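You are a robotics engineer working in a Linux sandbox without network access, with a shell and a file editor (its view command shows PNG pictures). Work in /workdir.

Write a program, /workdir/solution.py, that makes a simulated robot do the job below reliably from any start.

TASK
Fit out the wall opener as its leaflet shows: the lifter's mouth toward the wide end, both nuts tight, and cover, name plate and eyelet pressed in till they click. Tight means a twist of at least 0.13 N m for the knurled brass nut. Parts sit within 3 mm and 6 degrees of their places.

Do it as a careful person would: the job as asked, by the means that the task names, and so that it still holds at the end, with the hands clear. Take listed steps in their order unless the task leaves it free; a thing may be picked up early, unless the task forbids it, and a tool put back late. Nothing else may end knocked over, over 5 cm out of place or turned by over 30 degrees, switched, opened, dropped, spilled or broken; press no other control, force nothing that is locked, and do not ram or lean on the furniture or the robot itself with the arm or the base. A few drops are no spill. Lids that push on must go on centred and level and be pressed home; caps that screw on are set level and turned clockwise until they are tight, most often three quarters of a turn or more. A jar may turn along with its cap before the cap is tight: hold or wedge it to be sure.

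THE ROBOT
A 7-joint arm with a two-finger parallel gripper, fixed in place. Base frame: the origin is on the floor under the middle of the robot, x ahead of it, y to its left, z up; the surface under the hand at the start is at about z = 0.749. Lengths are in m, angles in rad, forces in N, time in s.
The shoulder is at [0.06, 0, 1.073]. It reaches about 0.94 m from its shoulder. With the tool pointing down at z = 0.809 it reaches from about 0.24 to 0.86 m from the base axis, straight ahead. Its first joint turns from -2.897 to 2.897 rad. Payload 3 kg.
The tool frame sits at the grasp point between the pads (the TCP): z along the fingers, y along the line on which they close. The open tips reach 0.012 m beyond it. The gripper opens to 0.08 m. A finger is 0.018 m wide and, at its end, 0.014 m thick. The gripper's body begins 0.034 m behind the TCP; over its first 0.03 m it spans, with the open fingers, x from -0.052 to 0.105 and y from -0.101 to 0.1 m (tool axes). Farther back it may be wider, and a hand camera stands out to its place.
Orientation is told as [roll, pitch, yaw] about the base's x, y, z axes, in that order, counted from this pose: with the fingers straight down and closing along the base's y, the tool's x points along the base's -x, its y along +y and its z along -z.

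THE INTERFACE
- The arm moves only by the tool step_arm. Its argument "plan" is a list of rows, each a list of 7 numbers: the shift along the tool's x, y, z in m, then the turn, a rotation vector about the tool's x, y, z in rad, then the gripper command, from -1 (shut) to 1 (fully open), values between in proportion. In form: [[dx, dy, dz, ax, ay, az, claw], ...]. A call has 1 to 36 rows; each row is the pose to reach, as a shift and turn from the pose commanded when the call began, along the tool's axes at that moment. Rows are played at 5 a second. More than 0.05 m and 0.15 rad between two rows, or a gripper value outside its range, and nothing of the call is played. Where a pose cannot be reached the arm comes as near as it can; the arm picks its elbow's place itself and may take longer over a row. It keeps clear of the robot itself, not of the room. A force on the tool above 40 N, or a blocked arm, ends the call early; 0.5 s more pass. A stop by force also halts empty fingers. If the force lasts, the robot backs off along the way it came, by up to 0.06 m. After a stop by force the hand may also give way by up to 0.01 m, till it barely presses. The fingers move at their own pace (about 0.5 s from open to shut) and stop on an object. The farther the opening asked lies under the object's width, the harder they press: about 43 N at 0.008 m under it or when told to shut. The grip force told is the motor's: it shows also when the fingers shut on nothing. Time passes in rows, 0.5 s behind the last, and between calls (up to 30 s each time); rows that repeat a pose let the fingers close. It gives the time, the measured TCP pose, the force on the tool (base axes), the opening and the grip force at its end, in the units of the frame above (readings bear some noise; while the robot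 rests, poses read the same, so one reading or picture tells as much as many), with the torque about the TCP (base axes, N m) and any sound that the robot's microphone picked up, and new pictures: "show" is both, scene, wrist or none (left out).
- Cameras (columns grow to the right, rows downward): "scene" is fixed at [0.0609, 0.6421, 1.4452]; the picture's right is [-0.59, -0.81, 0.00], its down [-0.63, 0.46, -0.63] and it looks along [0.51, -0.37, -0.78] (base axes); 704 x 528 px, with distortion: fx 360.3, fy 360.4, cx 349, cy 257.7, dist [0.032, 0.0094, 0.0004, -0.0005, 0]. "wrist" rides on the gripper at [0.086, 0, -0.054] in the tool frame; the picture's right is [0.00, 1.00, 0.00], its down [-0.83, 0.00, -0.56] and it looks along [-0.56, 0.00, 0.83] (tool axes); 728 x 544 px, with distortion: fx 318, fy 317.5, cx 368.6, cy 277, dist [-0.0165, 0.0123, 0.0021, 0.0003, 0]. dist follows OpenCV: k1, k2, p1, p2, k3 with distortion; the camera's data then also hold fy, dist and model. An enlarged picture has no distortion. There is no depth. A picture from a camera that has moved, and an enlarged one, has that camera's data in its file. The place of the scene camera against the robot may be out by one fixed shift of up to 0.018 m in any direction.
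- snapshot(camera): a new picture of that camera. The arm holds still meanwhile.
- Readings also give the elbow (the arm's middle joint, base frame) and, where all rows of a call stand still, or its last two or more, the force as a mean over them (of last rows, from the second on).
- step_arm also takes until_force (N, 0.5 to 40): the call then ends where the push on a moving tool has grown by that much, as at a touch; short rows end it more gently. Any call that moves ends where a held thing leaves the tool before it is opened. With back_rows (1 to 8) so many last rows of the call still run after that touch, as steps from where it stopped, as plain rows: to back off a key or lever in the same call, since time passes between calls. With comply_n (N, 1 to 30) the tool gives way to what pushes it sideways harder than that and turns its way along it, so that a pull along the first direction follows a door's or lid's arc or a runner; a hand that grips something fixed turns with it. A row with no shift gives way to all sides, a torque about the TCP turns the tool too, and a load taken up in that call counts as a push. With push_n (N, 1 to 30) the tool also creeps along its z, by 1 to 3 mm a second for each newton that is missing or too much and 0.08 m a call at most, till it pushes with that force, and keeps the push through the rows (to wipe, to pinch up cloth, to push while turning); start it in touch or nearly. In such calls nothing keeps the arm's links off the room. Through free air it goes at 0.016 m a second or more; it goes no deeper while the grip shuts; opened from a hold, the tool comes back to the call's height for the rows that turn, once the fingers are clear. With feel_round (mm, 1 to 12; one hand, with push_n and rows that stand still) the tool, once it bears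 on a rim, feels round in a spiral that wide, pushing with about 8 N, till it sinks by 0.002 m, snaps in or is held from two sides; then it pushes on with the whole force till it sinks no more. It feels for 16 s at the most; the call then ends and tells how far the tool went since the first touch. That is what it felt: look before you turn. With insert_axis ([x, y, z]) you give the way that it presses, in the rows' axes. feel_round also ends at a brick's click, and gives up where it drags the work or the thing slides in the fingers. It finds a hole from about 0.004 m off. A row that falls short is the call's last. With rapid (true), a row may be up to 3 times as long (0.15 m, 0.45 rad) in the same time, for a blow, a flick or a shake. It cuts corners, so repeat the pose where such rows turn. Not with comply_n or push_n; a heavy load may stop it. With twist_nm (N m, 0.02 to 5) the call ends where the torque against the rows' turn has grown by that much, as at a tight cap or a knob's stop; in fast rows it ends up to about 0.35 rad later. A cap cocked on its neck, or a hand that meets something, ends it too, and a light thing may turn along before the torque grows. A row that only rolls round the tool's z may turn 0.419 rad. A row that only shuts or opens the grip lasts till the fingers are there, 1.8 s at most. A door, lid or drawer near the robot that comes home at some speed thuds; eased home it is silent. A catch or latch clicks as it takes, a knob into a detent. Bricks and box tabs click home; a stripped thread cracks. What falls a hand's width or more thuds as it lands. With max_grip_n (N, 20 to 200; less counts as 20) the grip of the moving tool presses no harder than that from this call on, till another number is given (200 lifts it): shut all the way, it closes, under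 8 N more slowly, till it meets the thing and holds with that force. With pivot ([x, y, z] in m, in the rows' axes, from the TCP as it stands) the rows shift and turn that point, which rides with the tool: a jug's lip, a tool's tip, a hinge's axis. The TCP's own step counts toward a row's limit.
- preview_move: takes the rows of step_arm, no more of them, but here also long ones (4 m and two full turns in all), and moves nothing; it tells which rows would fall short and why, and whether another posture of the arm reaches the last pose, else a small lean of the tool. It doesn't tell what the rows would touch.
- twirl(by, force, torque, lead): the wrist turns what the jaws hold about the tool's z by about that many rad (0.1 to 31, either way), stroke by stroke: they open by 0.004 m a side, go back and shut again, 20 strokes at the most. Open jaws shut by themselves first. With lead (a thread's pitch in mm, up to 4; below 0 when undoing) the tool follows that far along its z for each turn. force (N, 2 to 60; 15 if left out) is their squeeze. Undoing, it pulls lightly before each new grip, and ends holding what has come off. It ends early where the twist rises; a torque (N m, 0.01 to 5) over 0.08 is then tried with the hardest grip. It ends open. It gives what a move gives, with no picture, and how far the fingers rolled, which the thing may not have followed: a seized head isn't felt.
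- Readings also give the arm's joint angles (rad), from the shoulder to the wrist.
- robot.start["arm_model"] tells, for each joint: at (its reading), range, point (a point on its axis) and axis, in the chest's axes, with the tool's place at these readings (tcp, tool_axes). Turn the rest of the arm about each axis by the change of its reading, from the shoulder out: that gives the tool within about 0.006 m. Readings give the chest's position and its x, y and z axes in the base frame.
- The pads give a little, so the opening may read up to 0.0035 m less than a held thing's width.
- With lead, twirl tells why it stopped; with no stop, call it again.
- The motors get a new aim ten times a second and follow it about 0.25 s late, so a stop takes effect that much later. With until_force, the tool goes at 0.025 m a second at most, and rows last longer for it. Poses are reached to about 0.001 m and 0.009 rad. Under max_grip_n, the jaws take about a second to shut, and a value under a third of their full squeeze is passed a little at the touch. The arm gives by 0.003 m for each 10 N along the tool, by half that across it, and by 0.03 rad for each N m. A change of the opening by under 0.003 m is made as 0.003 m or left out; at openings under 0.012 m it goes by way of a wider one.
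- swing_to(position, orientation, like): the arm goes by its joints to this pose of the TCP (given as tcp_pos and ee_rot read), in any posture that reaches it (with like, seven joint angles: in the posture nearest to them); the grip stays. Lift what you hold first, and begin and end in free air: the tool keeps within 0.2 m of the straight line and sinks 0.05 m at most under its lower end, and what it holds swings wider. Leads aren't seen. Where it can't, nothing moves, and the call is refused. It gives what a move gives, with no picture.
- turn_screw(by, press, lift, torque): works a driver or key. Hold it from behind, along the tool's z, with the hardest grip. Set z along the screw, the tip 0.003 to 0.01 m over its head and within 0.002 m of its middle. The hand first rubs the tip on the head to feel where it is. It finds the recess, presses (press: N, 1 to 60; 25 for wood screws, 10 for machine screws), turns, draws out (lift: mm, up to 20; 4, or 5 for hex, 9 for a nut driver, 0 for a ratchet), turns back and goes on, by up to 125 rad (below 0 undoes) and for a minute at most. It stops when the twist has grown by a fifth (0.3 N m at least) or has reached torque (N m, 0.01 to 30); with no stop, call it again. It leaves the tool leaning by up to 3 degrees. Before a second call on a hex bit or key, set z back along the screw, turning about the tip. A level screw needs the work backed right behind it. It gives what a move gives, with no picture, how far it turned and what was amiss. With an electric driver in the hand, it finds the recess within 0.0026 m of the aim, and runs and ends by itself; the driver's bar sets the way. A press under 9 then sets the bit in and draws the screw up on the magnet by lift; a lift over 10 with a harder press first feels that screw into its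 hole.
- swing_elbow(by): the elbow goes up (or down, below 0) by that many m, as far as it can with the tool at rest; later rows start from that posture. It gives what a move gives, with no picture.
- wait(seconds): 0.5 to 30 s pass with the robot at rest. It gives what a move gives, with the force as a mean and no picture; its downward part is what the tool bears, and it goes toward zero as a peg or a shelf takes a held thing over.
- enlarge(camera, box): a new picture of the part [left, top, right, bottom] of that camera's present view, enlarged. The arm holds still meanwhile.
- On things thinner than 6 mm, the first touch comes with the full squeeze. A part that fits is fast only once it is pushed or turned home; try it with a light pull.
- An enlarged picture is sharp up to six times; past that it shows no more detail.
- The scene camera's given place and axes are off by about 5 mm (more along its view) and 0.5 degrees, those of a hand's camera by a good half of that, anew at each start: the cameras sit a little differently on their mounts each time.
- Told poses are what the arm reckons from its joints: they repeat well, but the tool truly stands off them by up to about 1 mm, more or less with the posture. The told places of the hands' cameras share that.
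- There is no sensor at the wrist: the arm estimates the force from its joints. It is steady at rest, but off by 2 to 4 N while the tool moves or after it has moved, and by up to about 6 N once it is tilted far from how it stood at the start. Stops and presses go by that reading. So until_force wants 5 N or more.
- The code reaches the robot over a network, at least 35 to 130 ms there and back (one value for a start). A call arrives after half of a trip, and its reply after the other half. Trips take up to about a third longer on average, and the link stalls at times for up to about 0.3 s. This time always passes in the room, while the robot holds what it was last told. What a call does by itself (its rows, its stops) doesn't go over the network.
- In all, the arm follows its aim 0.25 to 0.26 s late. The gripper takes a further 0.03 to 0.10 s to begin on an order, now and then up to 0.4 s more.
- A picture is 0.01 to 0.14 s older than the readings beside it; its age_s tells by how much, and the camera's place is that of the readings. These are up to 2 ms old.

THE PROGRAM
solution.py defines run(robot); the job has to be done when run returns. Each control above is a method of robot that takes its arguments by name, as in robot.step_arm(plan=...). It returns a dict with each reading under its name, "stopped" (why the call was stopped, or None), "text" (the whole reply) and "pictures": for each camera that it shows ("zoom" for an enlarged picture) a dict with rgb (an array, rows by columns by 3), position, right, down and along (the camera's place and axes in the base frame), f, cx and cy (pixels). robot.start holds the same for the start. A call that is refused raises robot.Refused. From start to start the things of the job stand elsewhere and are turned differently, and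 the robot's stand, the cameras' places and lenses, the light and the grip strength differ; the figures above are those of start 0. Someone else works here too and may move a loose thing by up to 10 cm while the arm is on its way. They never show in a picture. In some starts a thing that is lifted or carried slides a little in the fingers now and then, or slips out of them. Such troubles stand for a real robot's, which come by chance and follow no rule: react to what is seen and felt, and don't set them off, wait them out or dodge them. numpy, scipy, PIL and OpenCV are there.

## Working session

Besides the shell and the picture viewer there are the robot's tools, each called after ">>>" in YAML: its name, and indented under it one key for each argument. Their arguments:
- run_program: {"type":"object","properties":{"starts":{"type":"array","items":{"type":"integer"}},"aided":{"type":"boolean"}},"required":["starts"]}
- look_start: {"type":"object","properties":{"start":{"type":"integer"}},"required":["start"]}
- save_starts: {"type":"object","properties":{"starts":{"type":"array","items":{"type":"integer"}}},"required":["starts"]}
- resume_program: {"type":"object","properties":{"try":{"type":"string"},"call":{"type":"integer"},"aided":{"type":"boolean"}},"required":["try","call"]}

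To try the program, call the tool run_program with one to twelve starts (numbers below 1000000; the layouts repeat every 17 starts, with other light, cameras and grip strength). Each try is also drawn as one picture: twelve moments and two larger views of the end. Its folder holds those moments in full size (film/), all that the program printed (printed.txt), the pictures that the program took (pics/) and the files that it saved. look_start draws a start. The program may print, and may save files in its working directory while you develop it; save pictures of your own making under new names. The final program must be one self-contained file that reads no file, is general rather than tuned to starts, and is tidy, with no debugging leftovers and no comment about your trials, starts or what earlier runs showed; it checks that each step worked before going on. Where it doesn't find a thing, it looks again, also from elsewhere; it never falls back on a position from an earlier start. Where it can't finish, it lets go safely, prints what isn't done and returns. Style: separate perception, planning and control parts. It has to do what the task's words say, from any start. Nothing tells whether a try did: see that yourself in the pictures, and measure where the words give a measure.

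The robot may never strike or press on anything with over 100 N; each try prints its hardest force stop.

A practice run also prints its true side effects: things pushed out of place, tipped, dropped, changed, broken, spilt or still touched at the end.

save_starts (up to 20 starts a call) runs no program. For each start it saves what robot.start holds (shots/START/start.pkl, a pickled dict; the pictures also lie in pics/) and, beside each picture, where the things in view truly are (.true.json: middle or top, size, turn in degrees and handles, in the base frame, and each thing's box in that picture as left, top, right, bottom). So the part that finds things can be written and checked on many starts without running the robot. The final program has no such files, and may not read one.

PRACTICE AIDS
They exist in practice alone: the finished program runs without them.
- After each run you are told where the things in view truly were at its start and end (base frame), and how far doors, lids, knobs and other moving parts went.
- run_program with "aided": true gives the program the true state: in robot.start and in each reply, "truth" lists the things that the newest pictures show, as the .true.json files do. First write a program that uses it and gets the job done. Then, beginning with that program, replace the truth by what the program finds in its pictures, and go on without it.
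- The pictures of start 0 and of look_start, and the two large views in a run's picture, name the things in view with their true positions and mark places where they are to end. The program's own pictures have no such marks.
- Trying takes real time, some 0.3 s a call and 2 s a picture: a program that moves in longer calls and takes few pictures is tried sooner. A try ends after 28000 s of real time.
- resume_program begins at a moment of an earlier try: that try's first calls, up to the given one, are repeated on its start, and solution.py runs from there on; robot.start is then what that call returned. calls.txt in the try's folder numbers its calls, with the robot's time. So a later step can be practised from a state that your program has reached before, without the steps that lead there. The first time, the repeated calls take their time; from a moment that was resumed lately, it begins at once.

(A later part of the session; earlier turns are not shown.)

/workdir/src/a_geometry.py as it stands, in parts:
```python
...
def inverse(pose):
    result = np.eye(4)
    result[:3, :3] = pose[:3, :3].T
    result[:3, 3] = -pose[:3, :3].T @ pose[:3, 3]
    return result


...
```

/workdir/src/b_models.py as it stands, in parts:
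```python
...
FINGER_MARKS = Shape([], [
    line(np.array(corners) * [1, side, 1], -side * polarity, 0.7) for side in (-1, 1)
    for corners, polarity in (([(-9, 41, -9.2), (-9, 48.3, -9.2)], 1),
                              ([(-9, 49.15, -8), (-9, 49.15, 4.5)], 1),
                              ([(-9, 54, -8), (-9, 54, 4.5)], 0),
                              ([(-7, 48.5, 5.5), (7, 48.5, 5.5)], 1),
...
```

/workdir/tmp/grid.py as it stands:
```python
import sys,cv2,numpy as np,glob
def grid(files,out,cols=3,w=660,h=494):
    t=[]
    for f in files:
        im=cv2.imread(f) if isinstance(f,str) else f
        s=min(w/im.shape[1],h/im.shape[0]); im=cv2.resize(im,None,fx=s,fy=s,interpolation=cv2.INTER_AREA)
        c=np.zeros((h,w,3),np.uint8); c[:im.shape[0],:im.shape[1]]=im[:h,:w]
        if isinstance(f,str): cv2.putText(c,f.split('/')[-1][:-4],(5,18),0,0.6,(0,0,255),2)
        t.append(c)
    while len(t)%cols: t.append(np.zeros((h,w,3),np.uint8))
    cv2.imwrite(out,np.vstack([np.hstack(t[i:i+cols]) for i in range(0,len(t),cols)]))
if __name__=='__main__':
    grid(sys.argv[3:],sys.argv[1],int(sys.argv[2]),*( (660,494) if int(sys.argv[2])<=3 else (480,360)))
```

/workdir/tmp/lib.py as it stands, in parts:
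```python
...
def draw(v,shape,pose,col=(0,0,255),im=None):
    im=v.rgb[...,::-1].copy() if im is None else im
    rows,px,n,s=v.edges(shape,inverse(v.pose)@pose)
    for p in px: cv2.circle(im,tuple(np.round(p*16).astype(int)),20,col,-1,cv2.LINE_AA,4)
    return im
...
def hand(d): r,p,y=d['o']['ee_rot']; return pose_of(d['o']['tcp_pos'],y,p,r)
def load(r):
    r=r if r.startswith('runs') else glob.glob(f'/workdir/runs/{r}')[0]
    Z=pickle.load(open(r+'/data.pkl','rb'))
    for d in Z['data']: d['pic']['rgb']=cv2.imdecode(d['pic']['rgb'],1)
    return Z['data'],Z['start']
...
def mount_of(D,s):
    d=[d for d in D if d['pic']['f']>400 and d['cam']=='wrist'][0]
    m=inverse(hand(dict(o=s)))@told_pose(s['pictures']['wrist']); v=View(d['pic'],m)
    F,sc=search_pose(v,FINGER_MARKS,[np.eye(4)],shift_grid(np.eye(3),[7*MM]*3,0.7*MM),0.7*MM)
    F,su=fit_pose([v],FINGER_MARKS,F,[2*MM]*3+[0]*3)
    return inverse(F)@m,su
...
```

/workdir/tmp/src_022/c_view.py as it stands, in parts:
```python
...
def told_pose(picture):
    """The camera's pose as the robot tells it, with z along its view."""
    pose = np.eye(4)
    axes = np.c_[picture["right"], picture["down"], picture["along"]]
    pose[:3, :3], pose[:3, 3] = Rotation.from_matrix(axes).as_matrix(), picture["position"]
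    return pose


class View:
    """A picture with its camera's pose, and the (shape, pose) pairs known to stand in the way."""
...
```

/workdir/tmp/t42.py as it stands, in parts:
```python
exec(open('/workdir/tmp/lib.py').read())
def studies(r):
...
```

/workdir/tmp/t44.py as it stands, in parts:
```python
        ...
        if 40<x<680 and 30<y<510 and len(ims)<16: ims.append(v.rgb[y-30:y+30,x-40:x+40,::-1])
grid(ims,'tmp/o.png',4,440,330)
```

```bash
cd /workdir && cat src/m_kinematics.py src/n_terrain.py src/o_planner.py; cat tmp/lib.py tmp/spy.py tmp/brief.sh
```

```text
# ======================================================================================
# Planning
# ======================================================================================

# Hand poses have their origin at the TCP, z up along the fingers and the camera on the -x side.
TOOL_IN_HAND = np.diag([-1.0, 1.0, -1.0, 1.0])


class Kinematics:
    """The arm's geometry, from the model that the robot gives of itself."""

    JOINT_MARGIN = 0.1

    def __init__(self, start):
        model = start["arm_model"]
        chest = np.eye(4)
        chest[:3, :3], chest[:3, 3] = np.transpose(start["chest axes"]), start["chest position"]
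        self.angles = np.array(model["at"])
        self.limits = np.array(model["range"])
        self.points = apply(chest, model["point"])
        self.axes = unit(np.array(model["axis"]) @ chest[:3, :3].T)
        tool = np.eye(4)
        tool[:3, :3] = Rotation.from_matrix(np.transpose(model["tool_axes"])).as_matrix()
        tool[:3, 3] = model["tcp"]
        self.hand = chest @ tool @ TOOL_IN_HAND
        self.shoulder, elbow, wrist = self.points[[1, 3, 5]]
        self.length = np.linalg.norm(elbow - self.shoulder) + np.linalg.norm(wrist - elbow)
        x, y, self.wrist_height = apply(inverse(self.hand), wrist)
        self.wrist_offset = np.hypot(x, y)

    def azimuth(self, pose):
        return np.arctan2(*(pose[:3, 3] - self.shoulder)[1::-1])

    def winding(self, pose):
        """The hand's yaw against the arm's direction, within the last joint's one turn."""
        middle = -self.limits[6].mean()
        return middle + wrap(yaw_of(pose) - self.azimuth(pose) - middle)

    def wrist(self, pose):
        """The place of the wrist joint, which stands off the hand's axis toward the shoulder."""
        on_axis = apply(pose, (0, 0, self.wrist_height))
        back = self.shoulder - on_axis
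        return on_axis + self.wrist_offset * unit(back - (back @ pose[:3, 2]) * pose[:3, 2])

    def slack(self, pose):
        """How far the arm is from being fully stretched at a hand pose."""
        return self.length - np.linalg.norm(self.wrist(pose) - self.shoulder)

    def forward(self, angles):
        """The hand's pose and the Jacobian at these joint angles."""
        motion, points, axes = np.eye(4), [], []
        for point, axis, turn in zip(self.points, self.axes, angles - self.angles):
            points.append(apply(motion, point))
            axes.append(motion[:3, :3] @ axis)
            joint = np.eye(4)
            joint[:3, :3] = cv2.Rodrigues(axis * turn)[0]
            joint[:3, 3] = point - joint[:3, :3] @ point
            motion = motion @ joint
        pose = motion @ self.hand
        return pose, np.c_[np.cross(axes, pose[:3, 3] - np.array(points)), axes].T

    def solve(self, pose, angles, fixed):
        """Joint angles for a hand pose, from a guess in which one joint stays as it is, or None."""
        angles, moving = np.array(angles, float), np.arange(7) != fixed
        for _ in range(30):
            reached, jacobian = self.forward(angles)
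            error = np.r_[pose[:3, 3] - reached[:3, 3],
                          cv2.Rodrigues(pose[:3, :3] @ reached[:3, :3].T)[0].ravel()]
            if np.abs(error).max() < 1e-3:
                return angles
            slopes = jacobian[:, moving]
            step = np.linalg.solve(slopes.T @ slopes + 1e-4 * np.eye(6), slopes.T @ error)
            angles[moving] += step / max(1, np.abs(step).max() / 0.5)
        return None

    def posture(self, pose, swivel=False):
        """Elbow-up joint angles for a hand pose, well inside their ranges, or None. With `swivel`
        the elbow may lean aside where the last joint alone cannot turn the hand far enough."""
        low, high = (self.limits + [self.JOINT_MARGIN, -self.JOINT_MARGIN]).T
        angles = self.solve(pose, [self.azimuth(pose), 0.5, 0, 1.7, 0, 0.9, -self.winding(pose)], 2)
        if angles is not None:
            angles[6] = (low[6] + high[6]) / 2 + wrap(angles[6] - (low[6] + high[6]) / 2)
            if swivel and not low[6] < angles[6] < high[6]:
                angles[6] = np.clip(angles[6], low[6], high[6])
                angles = self.solve(pose, angles, 6)
        return angles if angles is not None and (low <= angles).all() and (angles <= high).all() else None

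    def turn(self, start, last_joint, goal):
        """The change of yaw from start to goal, the way round that the last joint allows."""
        turn = wrap(yaw_of(goal) - yaw_of(start))
        if abs(turn) < 0.3:
            return turn
        posture = self.posture(goal, swivel=True)
        wound = last_joint - (-self.winding(goal) if posture is None else posture[6])
        return turn + 2 * np.pi * round((wound + self.azimuth(goal) - self.azimuth(start) - turn) / (2 * np.pi))


def path(start, goal, turn, step, turn_step=0.13):
    """Poses on the straight way to the goal, with the yaw changing by `turn` on the way."""
    yaw = yaw_of(start)
    lean = pose_of(yaw=-yaw)[:3, :3] @ start[:3, :3]
    change = Rotation.from_matrix(lean.T @ pose_of(yaw=-yaw - turn)[:3, :3] @ goal[:3, :3]).as_rotvec()
    shift = goal[:3, 3] - start[:3, 3]
    count = int(np.ceil(max(1, np.linalg.norm(shift) / step, (abs(turn) + np.linalg.norm(change)) / turn_step)))
    poses = []
    for share in np.arange(1, count + 1) / count:
        pose = pose_of(start[:3, 3] + share * shift, yaw + share * turn)
        pose[:3, :3] = pose[:3, :3] @ lean @ Rotation.from_rotvec(share * change).as_matrix()
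        poses.append(pose)
    return poses


def box_points(xs, ys, zs, spacing):
    """Points all over the faces of a box, in mm."""
    steps = [np.linspace(low, high, int(np.ceil(abs(high - low) / spacing)) + 1) for low, high in (xs, ys, zs)]
    points = np.array(list(itertools.product(*steps)))
    return points[np.isin(points[:, 0], xs) | np.isin(points[:, 1], ys) | np.isin(points[:, 2], zs)]


TIP_LENGTH, TIP_HALF_WIDTH = 12.2 * MM, 9 * MM
HAND_BOXES = [((-21, 21), (-103, 103), (35, 60)), ((-26, 26), (-104, 104), (60, 85)),
              ((-32, 32), (-107, 107), (85, 130)), ((29, 53), (-17, 17), (47, 85)),
              ((-102, -74), (-14, 14), (52, 87)), ((-111, -30), (-14, 14), (61, 104)),
              ((-46, 46), (-46, 46), (115, 240)), ((-37, 37), (-95, -46), (115, 152))]


@functools.cache
def hand_points(opening, room):
    """Points on the hand at an opening, with some room around the fingers and more around the rest."""
    inner, extra = opening / MM / 2, room / MM
    boxes = [((-wide - extra, wide + extra), (side * inner, side * (inner + thick + extra)), heights, spacing)
             for side in (-1, 1) for wide, thick, heights, spacing in (
                 (9, 14, (-12.2, 6), 2), (10, 21, (6, 15), 5), (11, 28, (15, 35), 5))]
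    grown = (2 + 4 * extra) * np.array([-1, 1])
    boxes += [(*(np.array(box) + grown), 9) for box in HAND_BOXES]
    points = np.vstack([box_points(*box) for box in boxes])
    return points[(points[:, 2] > -12) | (np.abs(points[:, 0]) <= 9)] * MM


class Terrain:
    """A map of how high things stand around the plaque, each grown by its uncertainty."""

    GRAIN, SPAN = 0.5 * MM, 0.6

    def __init__(self, plaque, standing, things):
        """`standing` are points on unknown things; `things` are (shape, pose, margin)."""
        self.origin = plaque[:2, 3] - self.SPAN
        self.table = plaque[2, 3] - PLAQUE_HEIGHT
        self.heights = np.full([round(2 * self.SPAN / self.GRAIN)] * 2, self.table, np.float32)
        for outline, height in ((JIG_OUTLINE, JIG_HEIGHT), (PLAQUE_OUTLINE, PLAQUE_HEIGHT)):
            cells = self.cells(apply(plaque, at_height(outline, 0) * MM))
            cv2.fillPoly(self.heights, [cells], self.table + height)
            cv2.polylines(self.heights, [cells], True, self.table + height, round(2 * MM / self.GRAIN))
        unknown = np.zeros_like(self.heights)
        for point in standing[standing[:, 2].argsort()]:
            cv2.circle(unknown, self.cells(point).tolist(), round(3 * MM / self.GRAIN), point[2] + 3 * MM, -1)
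        np.maximum(self.heights, unknown, out=self.heights)
        for shape, pose, margin in [(PLAQUE, plaque, 1.5 * MM), *things]:
            for solid in shape.solids:
                self.add(solid, pose, margin)

    def cells(self, points):
        return np.clip(np.round((points[..., :2] - self.origin) / self.GRAIN), 0,
                       len(self.heights) - 1).astype(np.int32)

    def add(self, solid, pose, margin):
        corners = apply(pose, solid.corners)
        (x0, y0), (x1, y1) = self.cells(np.array([corners.min(0) - margin, corners.max(0) + margin]))
        places = self.origin + self.GRAIN * np.dstack(np.meshgrid(np.arange(x0, x1 + 1), np.arange(y0, y1 + 1)))
        planes = solid.planes @ inverse(pose)
        rise = np.where(np.abs(planes[:, 2]) < 1e-6, 1e-6, planes[:, 2])
        levels = -(places @ planes[:, :2].T + planes[:, 3]) / rise
        top, bottom = levels[..., rise > 0].min(2), levels[..., rise < 0].max(2)
        disc = cv2.getStructuringElement(cv2.MORPH_ELLIPSE, [2 * round(margin / self.GRAIN) + 1] * 2)
        patch = self.heights[y0:y1 + 1, x0:x1 + 1]
        np.maximum(patch, cv2.dilate(np.float32(np.where(top > bottom, top, 0)), disc), out=patch)

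    def spare(self, points):
        """How far these points could all sink before one meets something; below 0 if one does."""
        cells = self.cells(points)
        return (points[:, 2] - self.heights[cells[:, 1], cells[:, 0]]).min()


@dataclass(frozen=True)
class Grip:
    """How the fingers take a part: the width between them and the height of their tips over its
    underside; the hand's yaw and the TCP's place on the part; how unwelcome this grip is; how much
    wider the fingers open; and the range of leans in which it is fit to seat the part."""
    width: float
    tips: float
    yaw: float = 0.0
    x: float = 0.0
    y: float = 0.0
    cost: float = 0.0
    play: float = 11 * MM
    leans: tuple = (-16 * DEG, 45 * DEG)

    def hand(self, lean):
        """The hand's pose in the part's frame, leaning about the line on which the fingers close."""
        height = self.tips + TIP_LENGTH * np.cos(lean) + TIP_HALF_WIDTH * abs(np.sin(lean))
        return pose_of((self.x, self.y, height), self.yaw, lean)

    @property
    def opening(self):
        return self.width + self.play


def with_narrow(*grips):
    """The grips, and each again with the fingers barely open, for cramped places."""
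    return [*grips, *(replace(grip, play=5 * MM, cost=grip.cost + 1.5) for grip in grips)]


NO_SEATING = (np.inf, -np.inf)
GRIPS = {
    MAGNET: with_narrow(Grip(25 * MM, 5.8 * MM, leans=(-10 * DEG, 10 * DEG)),
                        Grip(25 * MM, 2.5 * MM, cost=-0.1, leans=NO_SEATING)),
    COVER: with_narrow(Grip(39.8 * MM, 7.5 * MM)),
    PLATE: with_narrow(*[Grip(26 * MM, 7.5 * MM, yaw, y=y * MM, cost=(y / 9) ** 2)
                         for yaw in (-np.pi / 2, np.pi / 2) for y in (0, -9, 9, -16, 16)],
                       *[Grip(60 * MM, 7.5 * MM, yaw, x=x * MM, cost=0.8 + abs(x - 3) / 4)
                         for yaw in (0, np.pi) for x in (3, -2, 9)]),
    EYELET: with_narrow(Grip(24 * MM, 9.5 * MM)),
    LIFTER: with_narrow(*[Grip(40 * MM, 7.5 * MM, yaw, x=x * MM, cost=abs(x - 2) / 4)
                          for yaw in (0, np.pi) for x in (2, -5, 9)],
                        *[Grip(30 * MM, 6.3 * MM, yaw, 1.7 * MM, y * MM, 3 + abs(y) / 9, leans=NO_SEATING)
                          for yaw in (-np.pi / 2, np.pi / 2) for y in (0, -8, 8)]),
    NUT: with_narrow(Grip(20.6 * MM, 7.5 * MM)),
}
LEANS = np.array([0, 8, -8, 15, -15, 22, -22, 29, -29, 36, 43]) * DEG
RIGHTING_LEANS = np.r_[LEANS, np.array([-33, 50]) * DEG]
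STROKE_OPENING = 27 * MM


@dataclass
class Transfer:
    """Hand poses that take a part and that hold it at its goal."""
    grip: Grip
    pick: np.ndarray
    place: np.ndarray
    cost: float


@dataclass
class Stroke:
    """A clockwise turn of the hand about a nut, from the hand pose `start`."""
    start: np.ndarray
    angle: float
    cost: float


class Planner:
    """Chooses grips and routes that the arm can reach and that keep the hand off everything."""

    LEAST_SLACK, EASY_SLACK = 5 * MM, 35 * MM
    REGRIP_COST = 2.5
    HEADROOM = 12 * MM
    WRIST = 0.07 * unit(box_points((-1, 1), (-1, 1), (-1, 1), 0.4))

    def __init__(self, kinematics, terrain):
        self.kinematics, self.terrain = kinematics, terrain

    def spare(self, pose, opening, room=0.0):
        hand = apply(pose, hand_points(round(opening, 3), room))
        return self.terrain.spare(np.vstack([hand, self.kinematics.wrist(pose) + self.WRIST]))

    def cost(self, pose, opening):
        """How unwelcome a hand pose is; infinite if it is out of reach or meets something."""
        slack = self.kinematics.slack(pose)
        if slack < self.LEAST_SLACK:
            return np.inf
        strain = max(0.0, self.EASY_SLACK - slack) / 0.01
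        for room, cramp in ((0.0, np.inf), (1.2 * MM, 4.0), (3 * MM, 1.0)):
            if self.spare(pose, opening, room) < 0:
                return strain + cramp
        return strain

    def holds(self, kind, pose, grip, lean):
        """The (cost, hand pose) pairs that can hold a part at a pose."""
        yaws = np.arange(0, 360, 6) * DEG if kind.is_round else [0.0]
        hands = [pose @ pose_of(yaw=yaw) @ grip.hand(lean) for yaw in yaws]
        costs = [self.cost(hand, grip.opening) for hand in hands]
        return [(cost, hand) for cost, hand in zip(costs, hands) if np.isfinite(cost)]

    def holder(self, kind, pose):
        """A function of grip and lean that lists the holds of a part at a pose."""
        return functools.cache(functools.partial(self.holds, kind, pose))

    def seater(self, seat, plaque):
        """A function of grip and lean that lists the holds from which a part can be seated."""
        goal = seat.pose(plaque, seat.mouth if seat.kind is MAGNET else seat.home)
        strokes = functools.cache(functools.partial(self.strokes, goal))

        @functools.cache
        def places(grip, lean):
            if not grip.leans[0] <= lean <= grip.leans[1]:
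                return []
            if seat.kind is NUT:
                return [(stroke.cost, stroke.start) for stroke in strokes(lean)]
            return self.holds(seat.kind, goal, grip, lean)

        return places

    def transfer(self, kind, picks, places):
        """The best grip and lean with a hold among the picks and one among the places."""
        winding, posture = self.kinematics.winding, self.kinematics.posture
        ways = [(grip.cost + abs(lean) / (12 * DEG), grip, lean) for grip in GRIPS[kind] for lean in LEANS]
        best = Transfer(None, None, None, np.inf)
        for awkward, grip, lean in sorted(ways, key=lambda way: way[0]):
            if awkward >= best.cost or not picks(grip, lean):
                continue
            options = [(cost + self.strain(pick), pick) for cost, pick in
                       sorted(picks(grip, lean), key=lambda hold: hold[0] + 0.1 * abs(winding(hold[1]) - 1))[:12]]
            cost1, pick = min(options, key=lambda option: option[0])
            ranked = sorted(((awkward + cost1 + cost2 + 0.2 * abs(winding(pick) - winding(place)), place)
                             for cost2, place in places(grip, lean)), key=lambda option: option[0])
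            for cost, place in ranked:
                if cost < best.cost and posture(place) is not None:
                    best = Transfer(grip, pick, place, cost)
        return best

    def strain(self, pose):
        """What it costs the arm to take up a hand pose: more with the elbow aside."""
        if self.kinematics.posture(pose) is not None:
            return 0.0
        return np.inf if self.kinematics.posture(pose, swivel=True) is None else 1.5

    def free_spots(self, kind, plaque, near, count):
        """Poses on the bench in front of the jig where a part fits, at the nearest few places."""
        ground = box_points((-1, 1), (-1, 1), (0, 0), 0.1)
        ground = ground[np.linalg.norm(ground, axis=1) <= 1] * (np.abs(kind.corners).max(0) + 14 * MM)
        places = [plaque @ pose_of((x, y, -PLAQUE_HEIGHT)) for x in np.arange(-0.12, 0.11, 0.03)
                  for y in (-0.135, -0.17, -0.205)]
        yaws = [0.0] if kind.is_round else np.arange(0, 360, 45) * DEG
        free = [[place @ pose_of(yaw=yaw) for yaw in yaws
                 if self.terrain.spare(apply(place @ pose_of(yaw=yaw), ground)) > -MM]
                for place in sorted(places, key=lambda place: flat_distance(place, near))]
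        return sum([poses for poses in free if poses][:count], [])

    def next_transfer(self, seat, plaque, source):
        """How to take a part to its seat or, where that is far harder, to a spot for a new grip.
        Tells whether the transfer ends at the seat; it has no grip if there is no way at all."""
        kind = seat.kind
        picks, seatings = self.holder(kind, source), self.seater(seat, plaque)
        best = direct = self.transfer(kind, picks, seatings)
        least = direct.cost - self.REGRIP_COST
        for spot in self.free_spots(kind, plaque, source, 4) if least > 0 else []:
            there = self.holder(kind, spot)
            onward = self.transfer(kind, there, seatings).cost
            if onward < least:
                first = self.transfer(kind, picks, there)
                if first.cost + onward < least:
                    best, least = first, first.cost + onward - 0.3
        return best, best is direct

    def strokes(self, nut, lean, step=2 * DEG):
        """The strokes by which the open hand can turn about a nut at this pose."""
        hand = GRIPS[NUT][0].hand(lean)
        low, high = self.kinematics.limits[6]
        yaws = self.kinematics.azimuth(nut) - np.arange(low + 0.2, high - 0.2, step)
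        poses = [pose_of(nut[:3, 3], yaw) @ hand for yaw in yaws]
        slacks = [self.kinematics.slack(pose) for pose in poses]
        free = [slack > 2 * self.LEAST_SLACK and self.spare(pose, STROKE_OPENING) >= 0
                for pose, slack in zip(poses, slacks)]

        def cramped(k):
            posture = self.kinematics.posture(poses[k])
            return posture is None or abs(posture[6] + self.kinematics.winding(poses[k])) > np.pi / 2

        strokes = []
        for run in [list(run) for is_free, run in itertools.groupby(range(len(poses)), free.__getitem__) if is_free]:
            for _ in range(2):
                run = list(itertools.dropwhile(cramped, run))[::-1]
            run = run[:round(70 * DEG / step) + 1]
            if len(run) * step > 16 * DEG:
                angle = (len(run) - 1) * step
                strain = max(0.0, self.EASY_SLACK - min(slacks[k] for k in run)) / 0.02
                strokes.append(Stroke(poses[run[0]], angle, max(0.0, 180 * DEG / angle - 3) + strain))
        return strokes

    def free_turn(self, hand, nut):
        """How far the hand can turn clockwise about a nut and then open."""
        poses = {angle: turned_about(nut, -angle, hand) for angle in np.arange(0, 72, 4) * DEG}
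        return max([0.0] + [angle for angle, pose in poses.items() if self.allows(pose, STROKE_OPENING)])

    def allows(self, hand, opening):
        return np.isfinite(self.cost(hand, opening)) and self.kinematics.posture(hand) is not None

    def easiest(self, hands, opening):
        """Of (cost, hand pose) pairs, the pose that is the easiest to take up, or None."""
        ranked = sorted(((cost + self.cost(hand, opening) + 0.1 * abs(self.kinematics.winding(hand) - 1), hand)
                         for cost, hand in hands), key=lambda option: option[0])
        return next((hand for _, hand in ranked if self.allows(hand, opening)), None)

    def fingertips_on(self, seat, plaque):
        """The hand pose with the shut fingers' tips on top of a seated part, or None."""
        top = seat.pose(plaque, max(seat.home + seat.kind.height, 2 * MM))
        top = top @ pose_of((5 * MM if seat.kind is LIFTER else 0, 0, 0))
        return self.easiest([(abs(lean) / (12 * DEG), top @ pose_of(yaw=yaw, pitch=lean)
                              @ pose_of((-np.sign(lean) * TIP_HALF_WIDTH, 0, TIP_LENGTH)))
                             for yaw in np.arange(0, 360, 15) * DEG for lean in LEANS], 0.0)

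    def parking(self, kind, plaque, hand, held, opening):
        """A hand pose near `hand` that stands the held part on the bench, as upright as can be, or None."""
        yaws = np.arange(0, 360, 20) * DEG if kind.is_round else [0.0]
        spots = [spot @ pose_of(yaw=yaw) for spot in self.free_spots(kind, plaque, hand, 4) for yaw in yaws]
        winding = self.kinematics.winding
        ways = itertools.product(RIGHTING_LEANS, np.array([0, 2.5, 5]) * MM)
        for lean, fall in sorted(ways, key=lambda way: max(tilt_of(pose_of(pitch=way[0]) @ held) - 20 * DEG, 0)
                                 + 0.1 * tilt_of(pose_of(pitch=way[0]) @ held) + way[1] * DEG / MM):
            part = pose_of(pitch=lean) @ held
            lowest = apply(part, kind.corners)[:, 2].min() - fall
            foot = pose_of((*apply(part, kind.middle)[:2], lowest), yaw_of(part))
            hands = [spot @ inverse(foot) @ pose_of(pitch=lean) for spot in spots]
            place = self.easiest([(abs(winding(other) - winding(hand)), other) for other in hands], opening)
            if place is not None:
                return place
        return None

    def righting(self, kind, plaque, pose):
        """How to take a tumbled part and stand it on the bench as upright as can be."""
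        ways = []
        for grip, yaw in itertools.product(GRIPS[kind], np.arange(0, 360, 8) * DEG if kind.is_round else [0.0]):
            waist = pose @ pose_of((grip.x, grip.y, kind.waist), grip.yaw + yaw)
            roll = np.arcsin(waist[2, 1])
            for lean in RIGHTING_LEANS if abs(roll) < 22 * DEG else []:
                hand = pose_of(waist[:3, 3], yaw_of(waist), roll=roll) @ pose_of(pitch=lean)
                tilt = min(tilt_of(pose_of(pitch=other) @ inverse(hand) @ pose) for other in RIGHTING_LEANS)
                awkward = grip.cost + (4 * max(tilt, 18 * DEG) + abs(roll) + 0.2 * abs(lean)) / (6 * DEG)
                for (depth, shallow), aside in itertools.product(((7, 0.0), (4, 0.5), (2, 2.0)), (0, -6, 6)):
                    ways.append((awkward + shallow + abs(aside) / 6, grip,
                                 hand @ pose_of((aside * MM, 0, TIP_LENGTH - depth * MM))))
        best = Transfer(None, None, None, np.inf)
        for awkward, grip, pick in sorted(ways, key=lambda way: way[0]):
            if awkward >= best.cost:
                break
            cost = awkward + self.cost(raised(pick, -0.5 * MM), grip.opening)
            if cost < best.cost and self.kinematics.posture(pick) is not None:
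                best = Transfer(grip, pick, None, cost)
        if best.grip is not None:
            best.place = self.parking(kind, plaque, best.pick, inverse(best.pick) @ pose, best.grip.opening)
        return best

    def best_stroke(self, nut):
        options = [(stroke.cost + abs(lean) / (12 * DEG), stroke)
                   for lean in LEANS for stroke in self.strokes(nut, lean)]
        return min(options, key=lambda option: option[0])[1] if options else None

    def route(self, start, goal, turn, opening, load):
        """Poses from above the start to above the goal, as low as is clear for the hand and for
        `load`, points in the hand's frame."""
        level = max(start[2, 3], goal[2, 3])
        start, goal = raised(start, level - start[2, 3]), raised(goal, level - goal[2, 3])
        ways = [[(start, goal, turn)]]
        for share in (0.0, 0.3, 0.7, 1.0):
            place = start[:3, 3] + share * (goal[:3, 3] - start[:3, 3])
            before, after = (shifted(pose, place - pose[:3, 3]) for pose in (start, goal))
            ways.append([(start, before, 0.0), (before, after, turn), (after, goal, 0.0)])
        options = []
        for legs in ways:
            poses = [start] + [pose for leg in legs for pose in path(*leg, 8 * MM, 0.06)]
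            spare = min(min(self.spare(pose, opening, 1.2 * MM), self.terrain.spare(apply(pose, load)))
                        for pose in poses)
            lift = max(0.0, self.HEADROOM - spare)
            short = max(0.0, 3 * MM - min(self.kinematics.slack(raised(pose, lift)) for pose in poses))
            rows = [start] + [pose for leg in legs for pose in [*path(*leg, 0.025), leg[1]]]
            options.append((lift + 20 * short + 0.1 * MM * len(poses), [raised(pose, lift) for pose in rows]))
        return min(options, key=lambda option: option[0])[1]
import sys,glob,pickle,json,os; sys.path.insert(0,'/workdir/tmp')
for _f in sorted(glob.glob('/workdir/src/[a-y]_*.py')): exec(compile(open(_f).read(),_f,'exec'))
from grid import grid
def keep(*a,**k): pass
def log(*a): pass
def draw(v,shape,pose,col=(0,0,255),im=None):
    im=v.rgb[...,::-1].copy() if im is None else im
    rows,px,n,s=v.edges(shape,inverse(v.pose)@pose)
    for p in px: cv2.circle(im,tuple(np.round(p*16).astype(int)),20,col,-1,cv2.LINE_AA,4)
    return im
np.set_printoptions(suppress=True,linewidth=170)
def hand(d): r,p,y=d['o']['ee_rot']; return pose_of(d['o']['tcp_pos'],y,p,r)
def load(r):
    r=r if r.startswith('runs') else glob.glob(f'/workdir/runs/{r}')[0]
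    Z=pickle.load(open(r+'/data.pkl','rb'))
    for d in Z['data']: d['pic']['rgb']=cv2.imdecode(d['pic']['rgb'],1)
    return Z['data'],Z['start']
NAMES={'pot magnet':'magnet','walnut magnet cover':'cover','green name plate':'name plate','brass hanging eyelet':'eyelet','hooded iron lifter':'lifter','knurled brass nut':'nut'}
def mount_of(D,s):
    d=[d for d in D if d['pic']['f']>400 and d['cam']=='wrist'][0]
    m=inverse(hand(dict(o=s)))@told_pose(s['pictures']['wrist']); v=View(d['pic'],m)
    F,sc=search_pose(v,FINGER_MARKS,[np.eye(4)],shift_grid(np.eye(3),[7*MM]*3,0.7*MM),0.7*MM)
    F,su=fit_pose([v],FINGER_MARKS,F,[2*MM]*3+[0]*3)
    return inverse(F)@m,su
def wview(d,m): H=hand(d); return View(d['pic'],H@m,[(finger_shape(d['o']['finger_gap']),H)])
def truth_plaque(D):
    t=[t for d in D for t in d['truth'] or [] if t['name']=='opener plaque'][0]; return pose_of((*t['centre'][:2],0.7688),t['yaw']*DEG)
def rebuild(r):
    D,s=load(r); m,su=mount_of(D,s)
    V=[wview(d,m) for d in D if d['pic']['f']<400 and d['cam']=='wrist'][:9]; shots=[V[0:3],V[3:6],V[6:9]]
    b=Bench(); sc=s['pictures']['scene']; b.guess_plaque([View(sc,told_pose(sc))]); b.measure_plaque([shots[k][0] for k in (1,0,2)])
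    sg=[x for vs in (shots[1],shots[0],shots[2]) for x in b.note_parts(vs[0])]
    b.note_standing(shots,sg)
    return D,s,m,b,Kinematics(s)
def show_terrain(T,out):
    h=(np.clip((T.heights-T.table)/0.08,0,1)*255).astype(np.uint8)
    im=cv2.applyColorMap(cv2.resize(h[300:2100,300:2100],None,fx=.5,fy=.5,interpolation=cv2.INTER_NEAREST),cv2.COLORMAP_TURBO)[::-1]
    if out: cv2.imwrite(out,im)
    return im


import pickle, builtins, time as _time
_LOG=open('log.txt','w')
def log(*a): builtins.print(*a,file=_LOG,flush=True)
def keep(tag,**k): SPY.data[-1].setdefault('kept',{})[tag]=k
def print(*a): log('PRINT',*a); builtins.print(*a)
_KNOWN={'stopped','text','clock','tcp_pos','ee_rot','contact_force','mean force','ft_torque','finger_gap','grip_force','joint angles','elbow','chest position','chest axes','pictures','truth',"joints allow a turn about the tool's z of"}
class Spy:
    def __init__(s,robot):
        s._r=robot; s.start=robot.start; s.Refused=robot.Refused; s.n=0; s.last={k:v for k,v in robot.start.items() if k!='pictures'}; s.data=[]; s.truth=robot.start.get('truth')
    def __getattr__(s,name):
        f=getattr(s._r,name)
        def call(**k):
            try: o=f(**k)
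            except s._r.Refused as e: log('   REFUSED',name,e); raise
            s.n+=1
            if o.get('truth'): s.truth=o['truth']
            if name in('snapshot','enlarge'):
                p=dict(list(o['pictures'].values())[0]); p['rgb']=cv2.imencode('.png',p['rgb'])[1]
                s.data.append(dict(n=s.n,cam=k['camera'],pic=p,o=s.last,truth=o.get('truth'))); log('   #%d'%s.n,name,k.get('camera'),k.get('box',''),'pic',len(s.data)-1)
            elif 'tcp_pos' in o:
                s.last={k:v for k,v in o.items() if k!='pictures'}
                log('   #%d'%s.n,name[:5],len(k.get('plan',[])),{a:b for a,b in k.items() if a not in('plan','position','orientation','like')} or '',o['clock'],o['tcp_pos'],np.round(np.array(o['ee_rot'])/DEG,1),'F',np.round(o.get('mean force',o['contact_force']),1),'Tz',o['ft_torque'][2],o['finger_gap'],o['grip_force'],np.round(o['joint angles'],1) if name!='step_arm' or len(k['plan'])>7 else '',(o['stopped'] or '')[:90],{a:str(b)[:60] for a,b in o.items() if a not in _KNOWN and not a.startswith('stopped')} or '')
            return o
        return call
_run=run
def run(robot):
    global SPY
    SPY=Spy(robot); t=_time.process_time()
    try: _run(SPY)
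    finally: pickle.dump(dict(data=SPY.data,start=robot.start),open('data.pkl','wb')); log('cpu',_time.process_time()-t)
#!/bin/bash
# compact view of a run's log
for r in "$@"; do echo "== $r"; grep -h '^PLAN\|^depth\|^felt\|^pressed\|^seated\|^strokes\|^test\|^PRINT\|^cpu\|REFUSED' /workdir/runs/$r/log.txt | sed -E 's/Grip\(width=([0-9.]+).*yaw=([-0-9.]{1,4})[0-9]*, x=([-0-9.]+), y=([-0-9.]+).*play=([0-9.]+).*\)\)/w\1 yaw\2 x\3 y\4 p\5/' | tr '\n' ';' | sed 's/PLAN/\nPLAN/g; s/  */ /g; s/\[ /[/g'; echo; done
```

```bash
cd /workdir && ls runs | tr '\n' ' '; echo; grep -H '^mount\|^plaque' runs/02*/log.txt | sed 's/runs\///; s/\/log.txt//' | head -150
```

```text
002_start1 003_start0 004_start0 005_start1 006_start1 007_start0 007_start8 008_start0 009_start0 010_start0 011_start0 012_start0 013_start0 014_start17 014_start18 014_start20 014_start21 014_start25 014_start29 014_start32 015_start0 016_start0 016_start12 016_start2 016_start5 017_start5 018_start2 019_start12 020_start0 020_start13 020_start2 020_start3 020_start6 020_start7 021_start0 022_start12 022_start13 022_start3 022_start35 022_start38 022_start42 022_start43 022_start44 022_start45 022_start48 022_start49 022_start50 023_start1 023_start12 023_start5 023_start9 024_start18 024_start21 024_start22 024_start26 024_start27 024_start30 
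020_start0:mount [0.3 3.5 3.1] 0.99
020_start0:plaque [0.5301 0.4599 0.767 ] -89.96 0.8
020_start13:mount [ 0.2 -2.8 -1.6] 0.74
020_start13:mount [ 0.2 -2.9 -1. ] 0.77
020_start13:mount [ 0.2 -2.9 -1. ] 0.74
020_start13:plaque [0.5792 0.512  0.7687] -89.71 0.7
020_start2:mount [-0.6 -2.3 -4. ] 0.99
020_start2:plaque [0.5304 0.4601 0.769 ] -90.06 0.73
020_start3:mount [-2.9 -0.3  2.5] 1.0
020_start3:plaque [0.6302 0.4623 0.7692] -89.98 0.66
020_start6:mount [ 1.6  1.3 -4.9] 0.79
020_start6:mount [ 1.6  1.3 -5. ] 0.73
020_start6:mount [ 1.6  1.2 -5. ] 0.89
020_start6:plaque [0.6286 0.4603 0.77  ] -90.22 0.66
020_start7:mount [-1.2  1.5 -1.4] 0.74
020_start7:mount [-1.2  1.5 -1.1] 0.83
020_start7:mount [-1.2  1.5 -1.4] 0.75
020_start7:plaque [0.5806 0.5611 0.7693] -89.67 0.57
022_start12:mount [-2.2 -1.9  0.4] 1.0
022_start12:plaque [0.4403 0.6296 0.7679] 0.25 0.65
022_start13:mount [ 0.2 -2.8 -1.6] 0.74
022_start13:mount [ 0.2 -2.8 -1. ] 0.75
022_start13:mount [ 0.2 -2.9 -1. ] 0.74
022_start13:plaque [0.5795 0.5114 0.768 ] -89.66 0.68
022_start3:mount [-2.9 -0.3  2.5] 1.0
022_start3:plaque [0.6299 0.4619 0.7686] -90.07 0.69
022_start35:mount [1.5 2.6 0.7] 0.99
022_start35:plaque [0.5297 0.41   0.7692] -89.69 0.85
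022_start38:mount [ 2.1  1.5 -1.4] 0.95
022_start38:plaque [0.6132 0.5594 0.7683] -44.86 0.73
022_start42:mount [2.2 0.5 1.6] 0.97
022_start42:plaque [0.6297 0.5599 0.7683] -90.1 0.63
022_start43:mount [-0.6  4.1  2.4] 1.0
022_start43:plaque [0.5283 0.4604 0.7686] -89.94 0.62
022_start44:mount [0.9 0.8 1.1] 0.74
022_start44:mount [0.8 0.8 1.6] 0.74
022_start44:mount [0.9 0.8 1.1] 0.74
022_start44:plaque [0.5788 0.5099 0.7722] -90.05 0.75
022_start45:mount [ 0.5  2.4 -0.1] 1.0
022_start45:plaque [0.6297 0.4605 0.7685] -89.78 0.84
022_start48:mount [-0.   0.1  1.4] 0.75
022_start48:mount [-0.   0.2  1.8] 0.8
022_start48:mount [-0.1  0.2  1.8] 0.75
022_start48:plaque [0.5295 0.4586 0.7707] -90.09 0.73
022_start49:mount [-2.4  1.5 -0.3] 0.74
022_start49:mount [-2.4  1.5 -0.4] 0.74
022_start49:mount [-2.4  1.5  0.2] 0.77
022_start49:plaque [0.388  0.6815 0.768 ] 0.43 0.53
022_start50:mount [ 1. -0. -2.] 0.97
022_start50:plaque [0.5815 0.5116 0.7707] -89.98 0.53
023_start1:mount [0.8 2.7 1. ] 0.93
023_start1:plaque [0.5295 0.4097 0.7679] -90.03 0.72
023_start1:plaque [0.5288 0.4095 0.7683] -90.0 0.68
023_start1:plaque [0.5292 0.4092 0.7682] -90.06 0.55
023_start1:plaque [0.5292 0.409  0.7684] -89.81 0.64
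023_start1:plaque [0.5289 0.4089 0.7685] -89.8 0.64
023_start1:plaque [0.5289 0.4083 0.7677] -89.63 0.65
023_start1:plaque [0.5288 0.4084 0.7683] -89.67 0.65
023_start12:mount [-2.2 -1.9  0.4] 1.0
023_start12:plaque [0.4408 0.6297 0.7691] -0.02 0.68
023_start12:plaque [0.4405 0.63   0.7676] -0.19 0.63
023_start12:plaque [0.4406 0.631  0.768 ] 0.26 0.56
023_start5:mount [ 4.5 -1.  -3.2] 0.74
023_start5:mount [ 4.5 -1.  -3.2] 0.74
023_start5:mount [ 4.5 -1.  -3.2] 0.74
023_start5:plaque [0.5292 0.5089 0.7687] -90.4 0.52
023_start5:plaque [0.5287 0.5086 0.7688] -90.32 0.52
023_start5:plaque [0.5291 0.5091 0.7686] -90.89 0.5
023_start5:plaque [0.5291 0.509  0.7688] -90.84 0.5
023_start5:plaque [0.5291 0.5091 0.7684] -90.84 0.45
023_start9:mount [-1.8 -3.1 -0.4] 0.97
023_start9:plaque [0.5291 0.4593 0.7685] -90.07 0.64
023_start9:plaque [0.5315 0.459  0.7695] -90.25 0.7
023_start9:plaque [0.5311 0.4589 0.7692] -90.16 0.72
023_start9:plaque [0.5308 0.4589 0.7698] -90.1 0.73
024_start18:mount [-1.5  1.   0.3] 0.94
024_start18:plaque [0.5298 0.4109 0.769 ] -90.01 0.79
024_start18:plaque [0.5298 0.4109 0.7698] -90.05 0.76
024_start18:plaque [0.5295 0.4106 0.7703] -89.97 0.71
024_start18:plaque [0.5296 0.4109 0.7698] -89.96 0.77
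024_start18:plaque [0.5291 0.4105 0.7698] -89.89 0.75
024_start21:mount [0.7 0.4 2.5] 0.97
024_start21:plaque [0.615  0.5609 0.7689] -44.88 0.86
024_start21:plaque [0.6142 0.5602 0.7694] -44.92 0.66
024_start21:plaque [0.6145 0.5606 0.7691] -44.93 0.74
024_start21:plaque [0.615  0.5601 0.7685] -45.13 0.7
024_start21:plaque [0.616  0.5611 0.7692] -44.81 0.77
024_start21:plaque [0.616  0.5606 0.7688] -44.96 0.75
024_start21:plaque [0.6155 0.5606 0.7692] -44.88 0.81
024_start22:mount [ 1.7 -1.1 -2.8] 0.74
024_start22:mount [ 1.7 -1.1 -2.8] 0.74
024_start22:mount [ 1.7 -1.1 -2.8] 0.74
024_start22:plaque [0.53   0.5103 0.7655] -89.79 0.58
024_start22:plaque [0.5307 0.5107 0.7648] -89.65 0.51
024_start22:plaque [0.5301 0.5109 0.7654] -89.79 0.58
024_start22:plaque [0.53   0.511  0.7661] -89.81 0.57
024_start26:mount [ 3.6 -1.9 -1.3] 1.0
024_start26:plaque [0.5297 0.4598 0.7699] -89.95 0.88
024_start27:mount [ 2.  -0.2 -5.8] 0.97
024_start27:plaque [0.5804 0.511  0.7699] -89.97 0.71
024_start27:plaque [0.5797 0.5117 0.7702] -89.82 0.6
024_start27:plaque [0.581  0.5099 0.7706] -89.75 0.59
024_start27:plaque [0.5799 0.51   0.7686] -90.26 0.6
024_start30:mount [ 0.9 -1.  -1.3] 0.97
024_start30:plaque [0.5793 0.5098 0.7694] -90.05 0.52
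024_start30:plaque [0.5792 0.5108 0.7695] -90.1 0.55
024_start30:plaque [0.5743 0.5131 0.763 ] -90.35 0.19
024_start30:plaque [0.576  0.5124 0.7602] -90.26 0.23
024_start30:plaque [0.5757 0.5122 0.7608] -90.29 0.28
```

```bash
cd /workdir && cat > tmp/t50.py <<'EOF'
exec(open('/workdir/tmp/lib.py').read())
ims=[]
for r in ['024_start22','022_start44','022_start13','022_start49','022_start48','022_start3']:
    D,s=load(r)
    d=[d for d in D if d['pic']['f']>400 and d['cam']=='wrist'][0]
    m0=inverse(hand(dict(o=s)))@told_pose(s['pictures']['wrist'])
    m,su=mount_of(D,s)
    v=View(d['pic'],m)
    im=draw(v,FINGER_MARKS,np.eye(4))
    cv2.putText(im,r+' %.2f'%su,(10,20),0,0.6,(255,255,0),2)
    ims.append(im)
cv2.imwrite('tmp/o.png',np.vstack([np.hstack(ims[0:2]),np.hstack(ims[2:4]),np.hstack(ims[4:6])]))
EOF
python tmp/t50.py
```

```text
Traceback (most recent call last):
  File "/workdir/tmp/t50.py", line 4, in <module>
    D,s=load(r)
        ~~~~^^^
  File "<string>", line 15, in load
FileNotFoundError: [Errno 2] No such file or directory: '/workdir/runs/022_start44/data.pkl'
```

View /workdir/tmp/o.png

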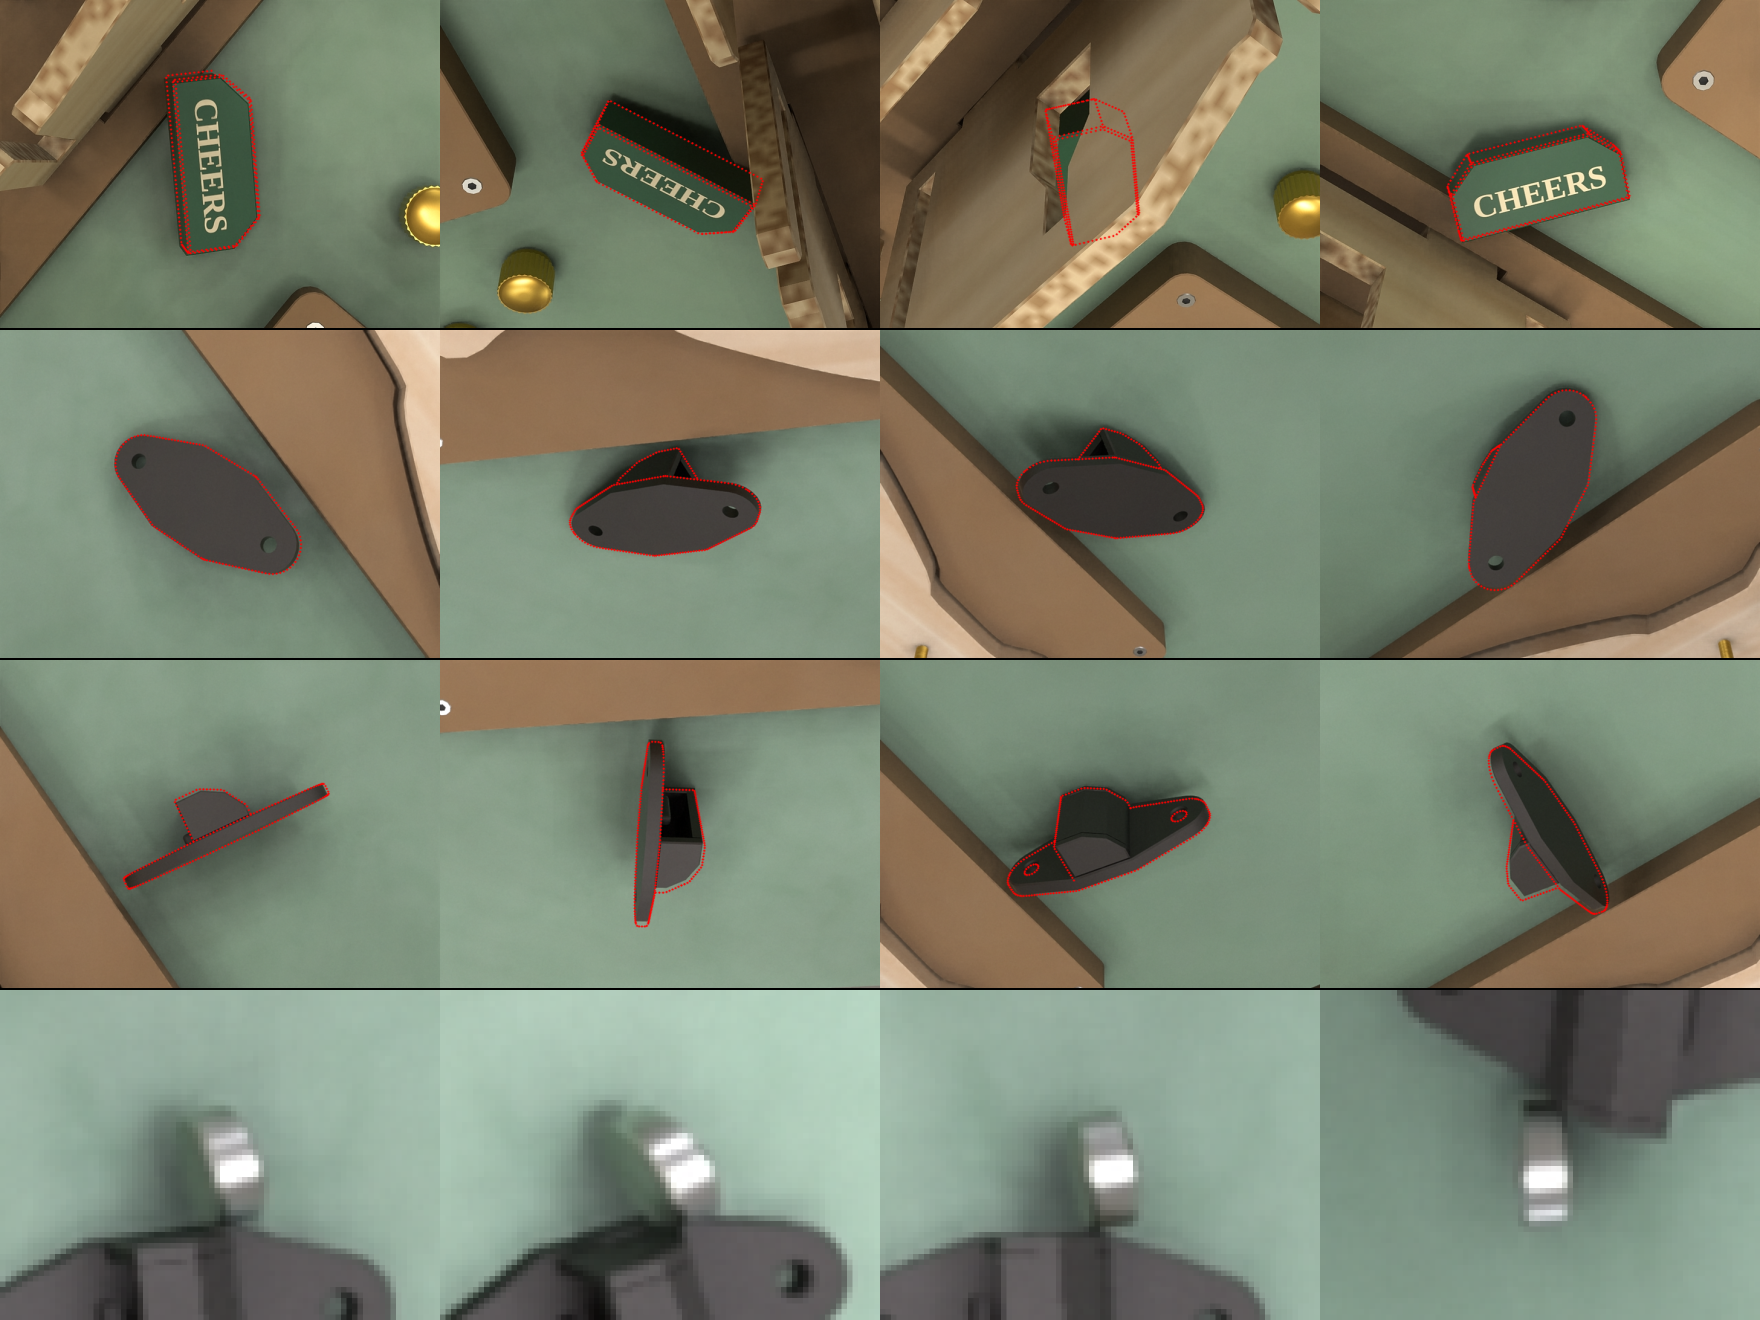

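```bash
cd /workdir && ls -la runs/02*/data.pkl | awk '{print $5, $9}'; ls runs/022_start44; df -h /workdir | tail -1
```

```text
32502987 runs/020_start0/data.pkl
35670391 runs/020_start13/data.pkl
33005905 runs/020_start2/data.pkl
24101845 runs/020_start3/data.pkl
37103554 runs/020_start6/data.pkl
34117880 runs/020_start7/data.pkl
74365061 runs/022_start12/data.pkl
16835434 runs/022_start13/data.pkl
32585502 runs/022_start3/data.pkl
18365802 runs/022_start35/data.pkl
28996178 runs/022_start42/data.pkl
23110982 runs/022_start43/data.pkl
26644877 runs/022_start45/data.pkl
27740252 runs/022_start48/data.pkl
34876370 runs/022_start49/data.pkl
28478508 runs/022_start50/data.pkl
132468956 runs/023_start1/data.pkl
103778859 runs/023_start12/data.pkl
130154950 runs/023_start5/data.pkl
76509582 runs/023_start9/data.pkl
67667683 runs/024_start18/data.pkl
170637973 runs/024_start21/data.pkl
242862517 runs/024_start22/data.pkl
90088963 runs/024_start26/data.pkl
83351426 runs/024_start27/data.pkl
155195404 runs/024_start30/data.pkl
calls.txt
film
film.png
log.txt
pics
printed.txt
solution.py
/dev/vda        252G  5.6G   76G   7% /
```

```bash
cd /workdir && cat > tmp/t50.py <<'EOF'
exec(open('/workdir/tmp/lib.py').read())
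ims=[]
for r in ['024_start22','023_start5','022_start13','022_start49','022_start48','022_start3']:
    D,s=load(r)
    d=[d for d in D if d['pic']['f']>400 and d['cam']=='wrist'][0]
    m0=inverse(hand(dict(o=s)))@told_pose(s['pictures']['wrist'])
    m,su=mount_of(D,s)
    v=View(d['pic'],m)
    im=draw(v,FINGER_MARKS,np.eye(4))
    cv2.putText(im,r+' %.2f'%su,(10,20),0,0.6,(255,255,0),2)
    ims.append(im)
    del D
cv2.imwrite('tmp/o.png',np.vstack([np.hstack(ims[0:2]),np.hstack(ims[2:4]),np.hstack(ims[4:6])]))
EOF
python tmp/t50.py
```

```text
(no output)
```

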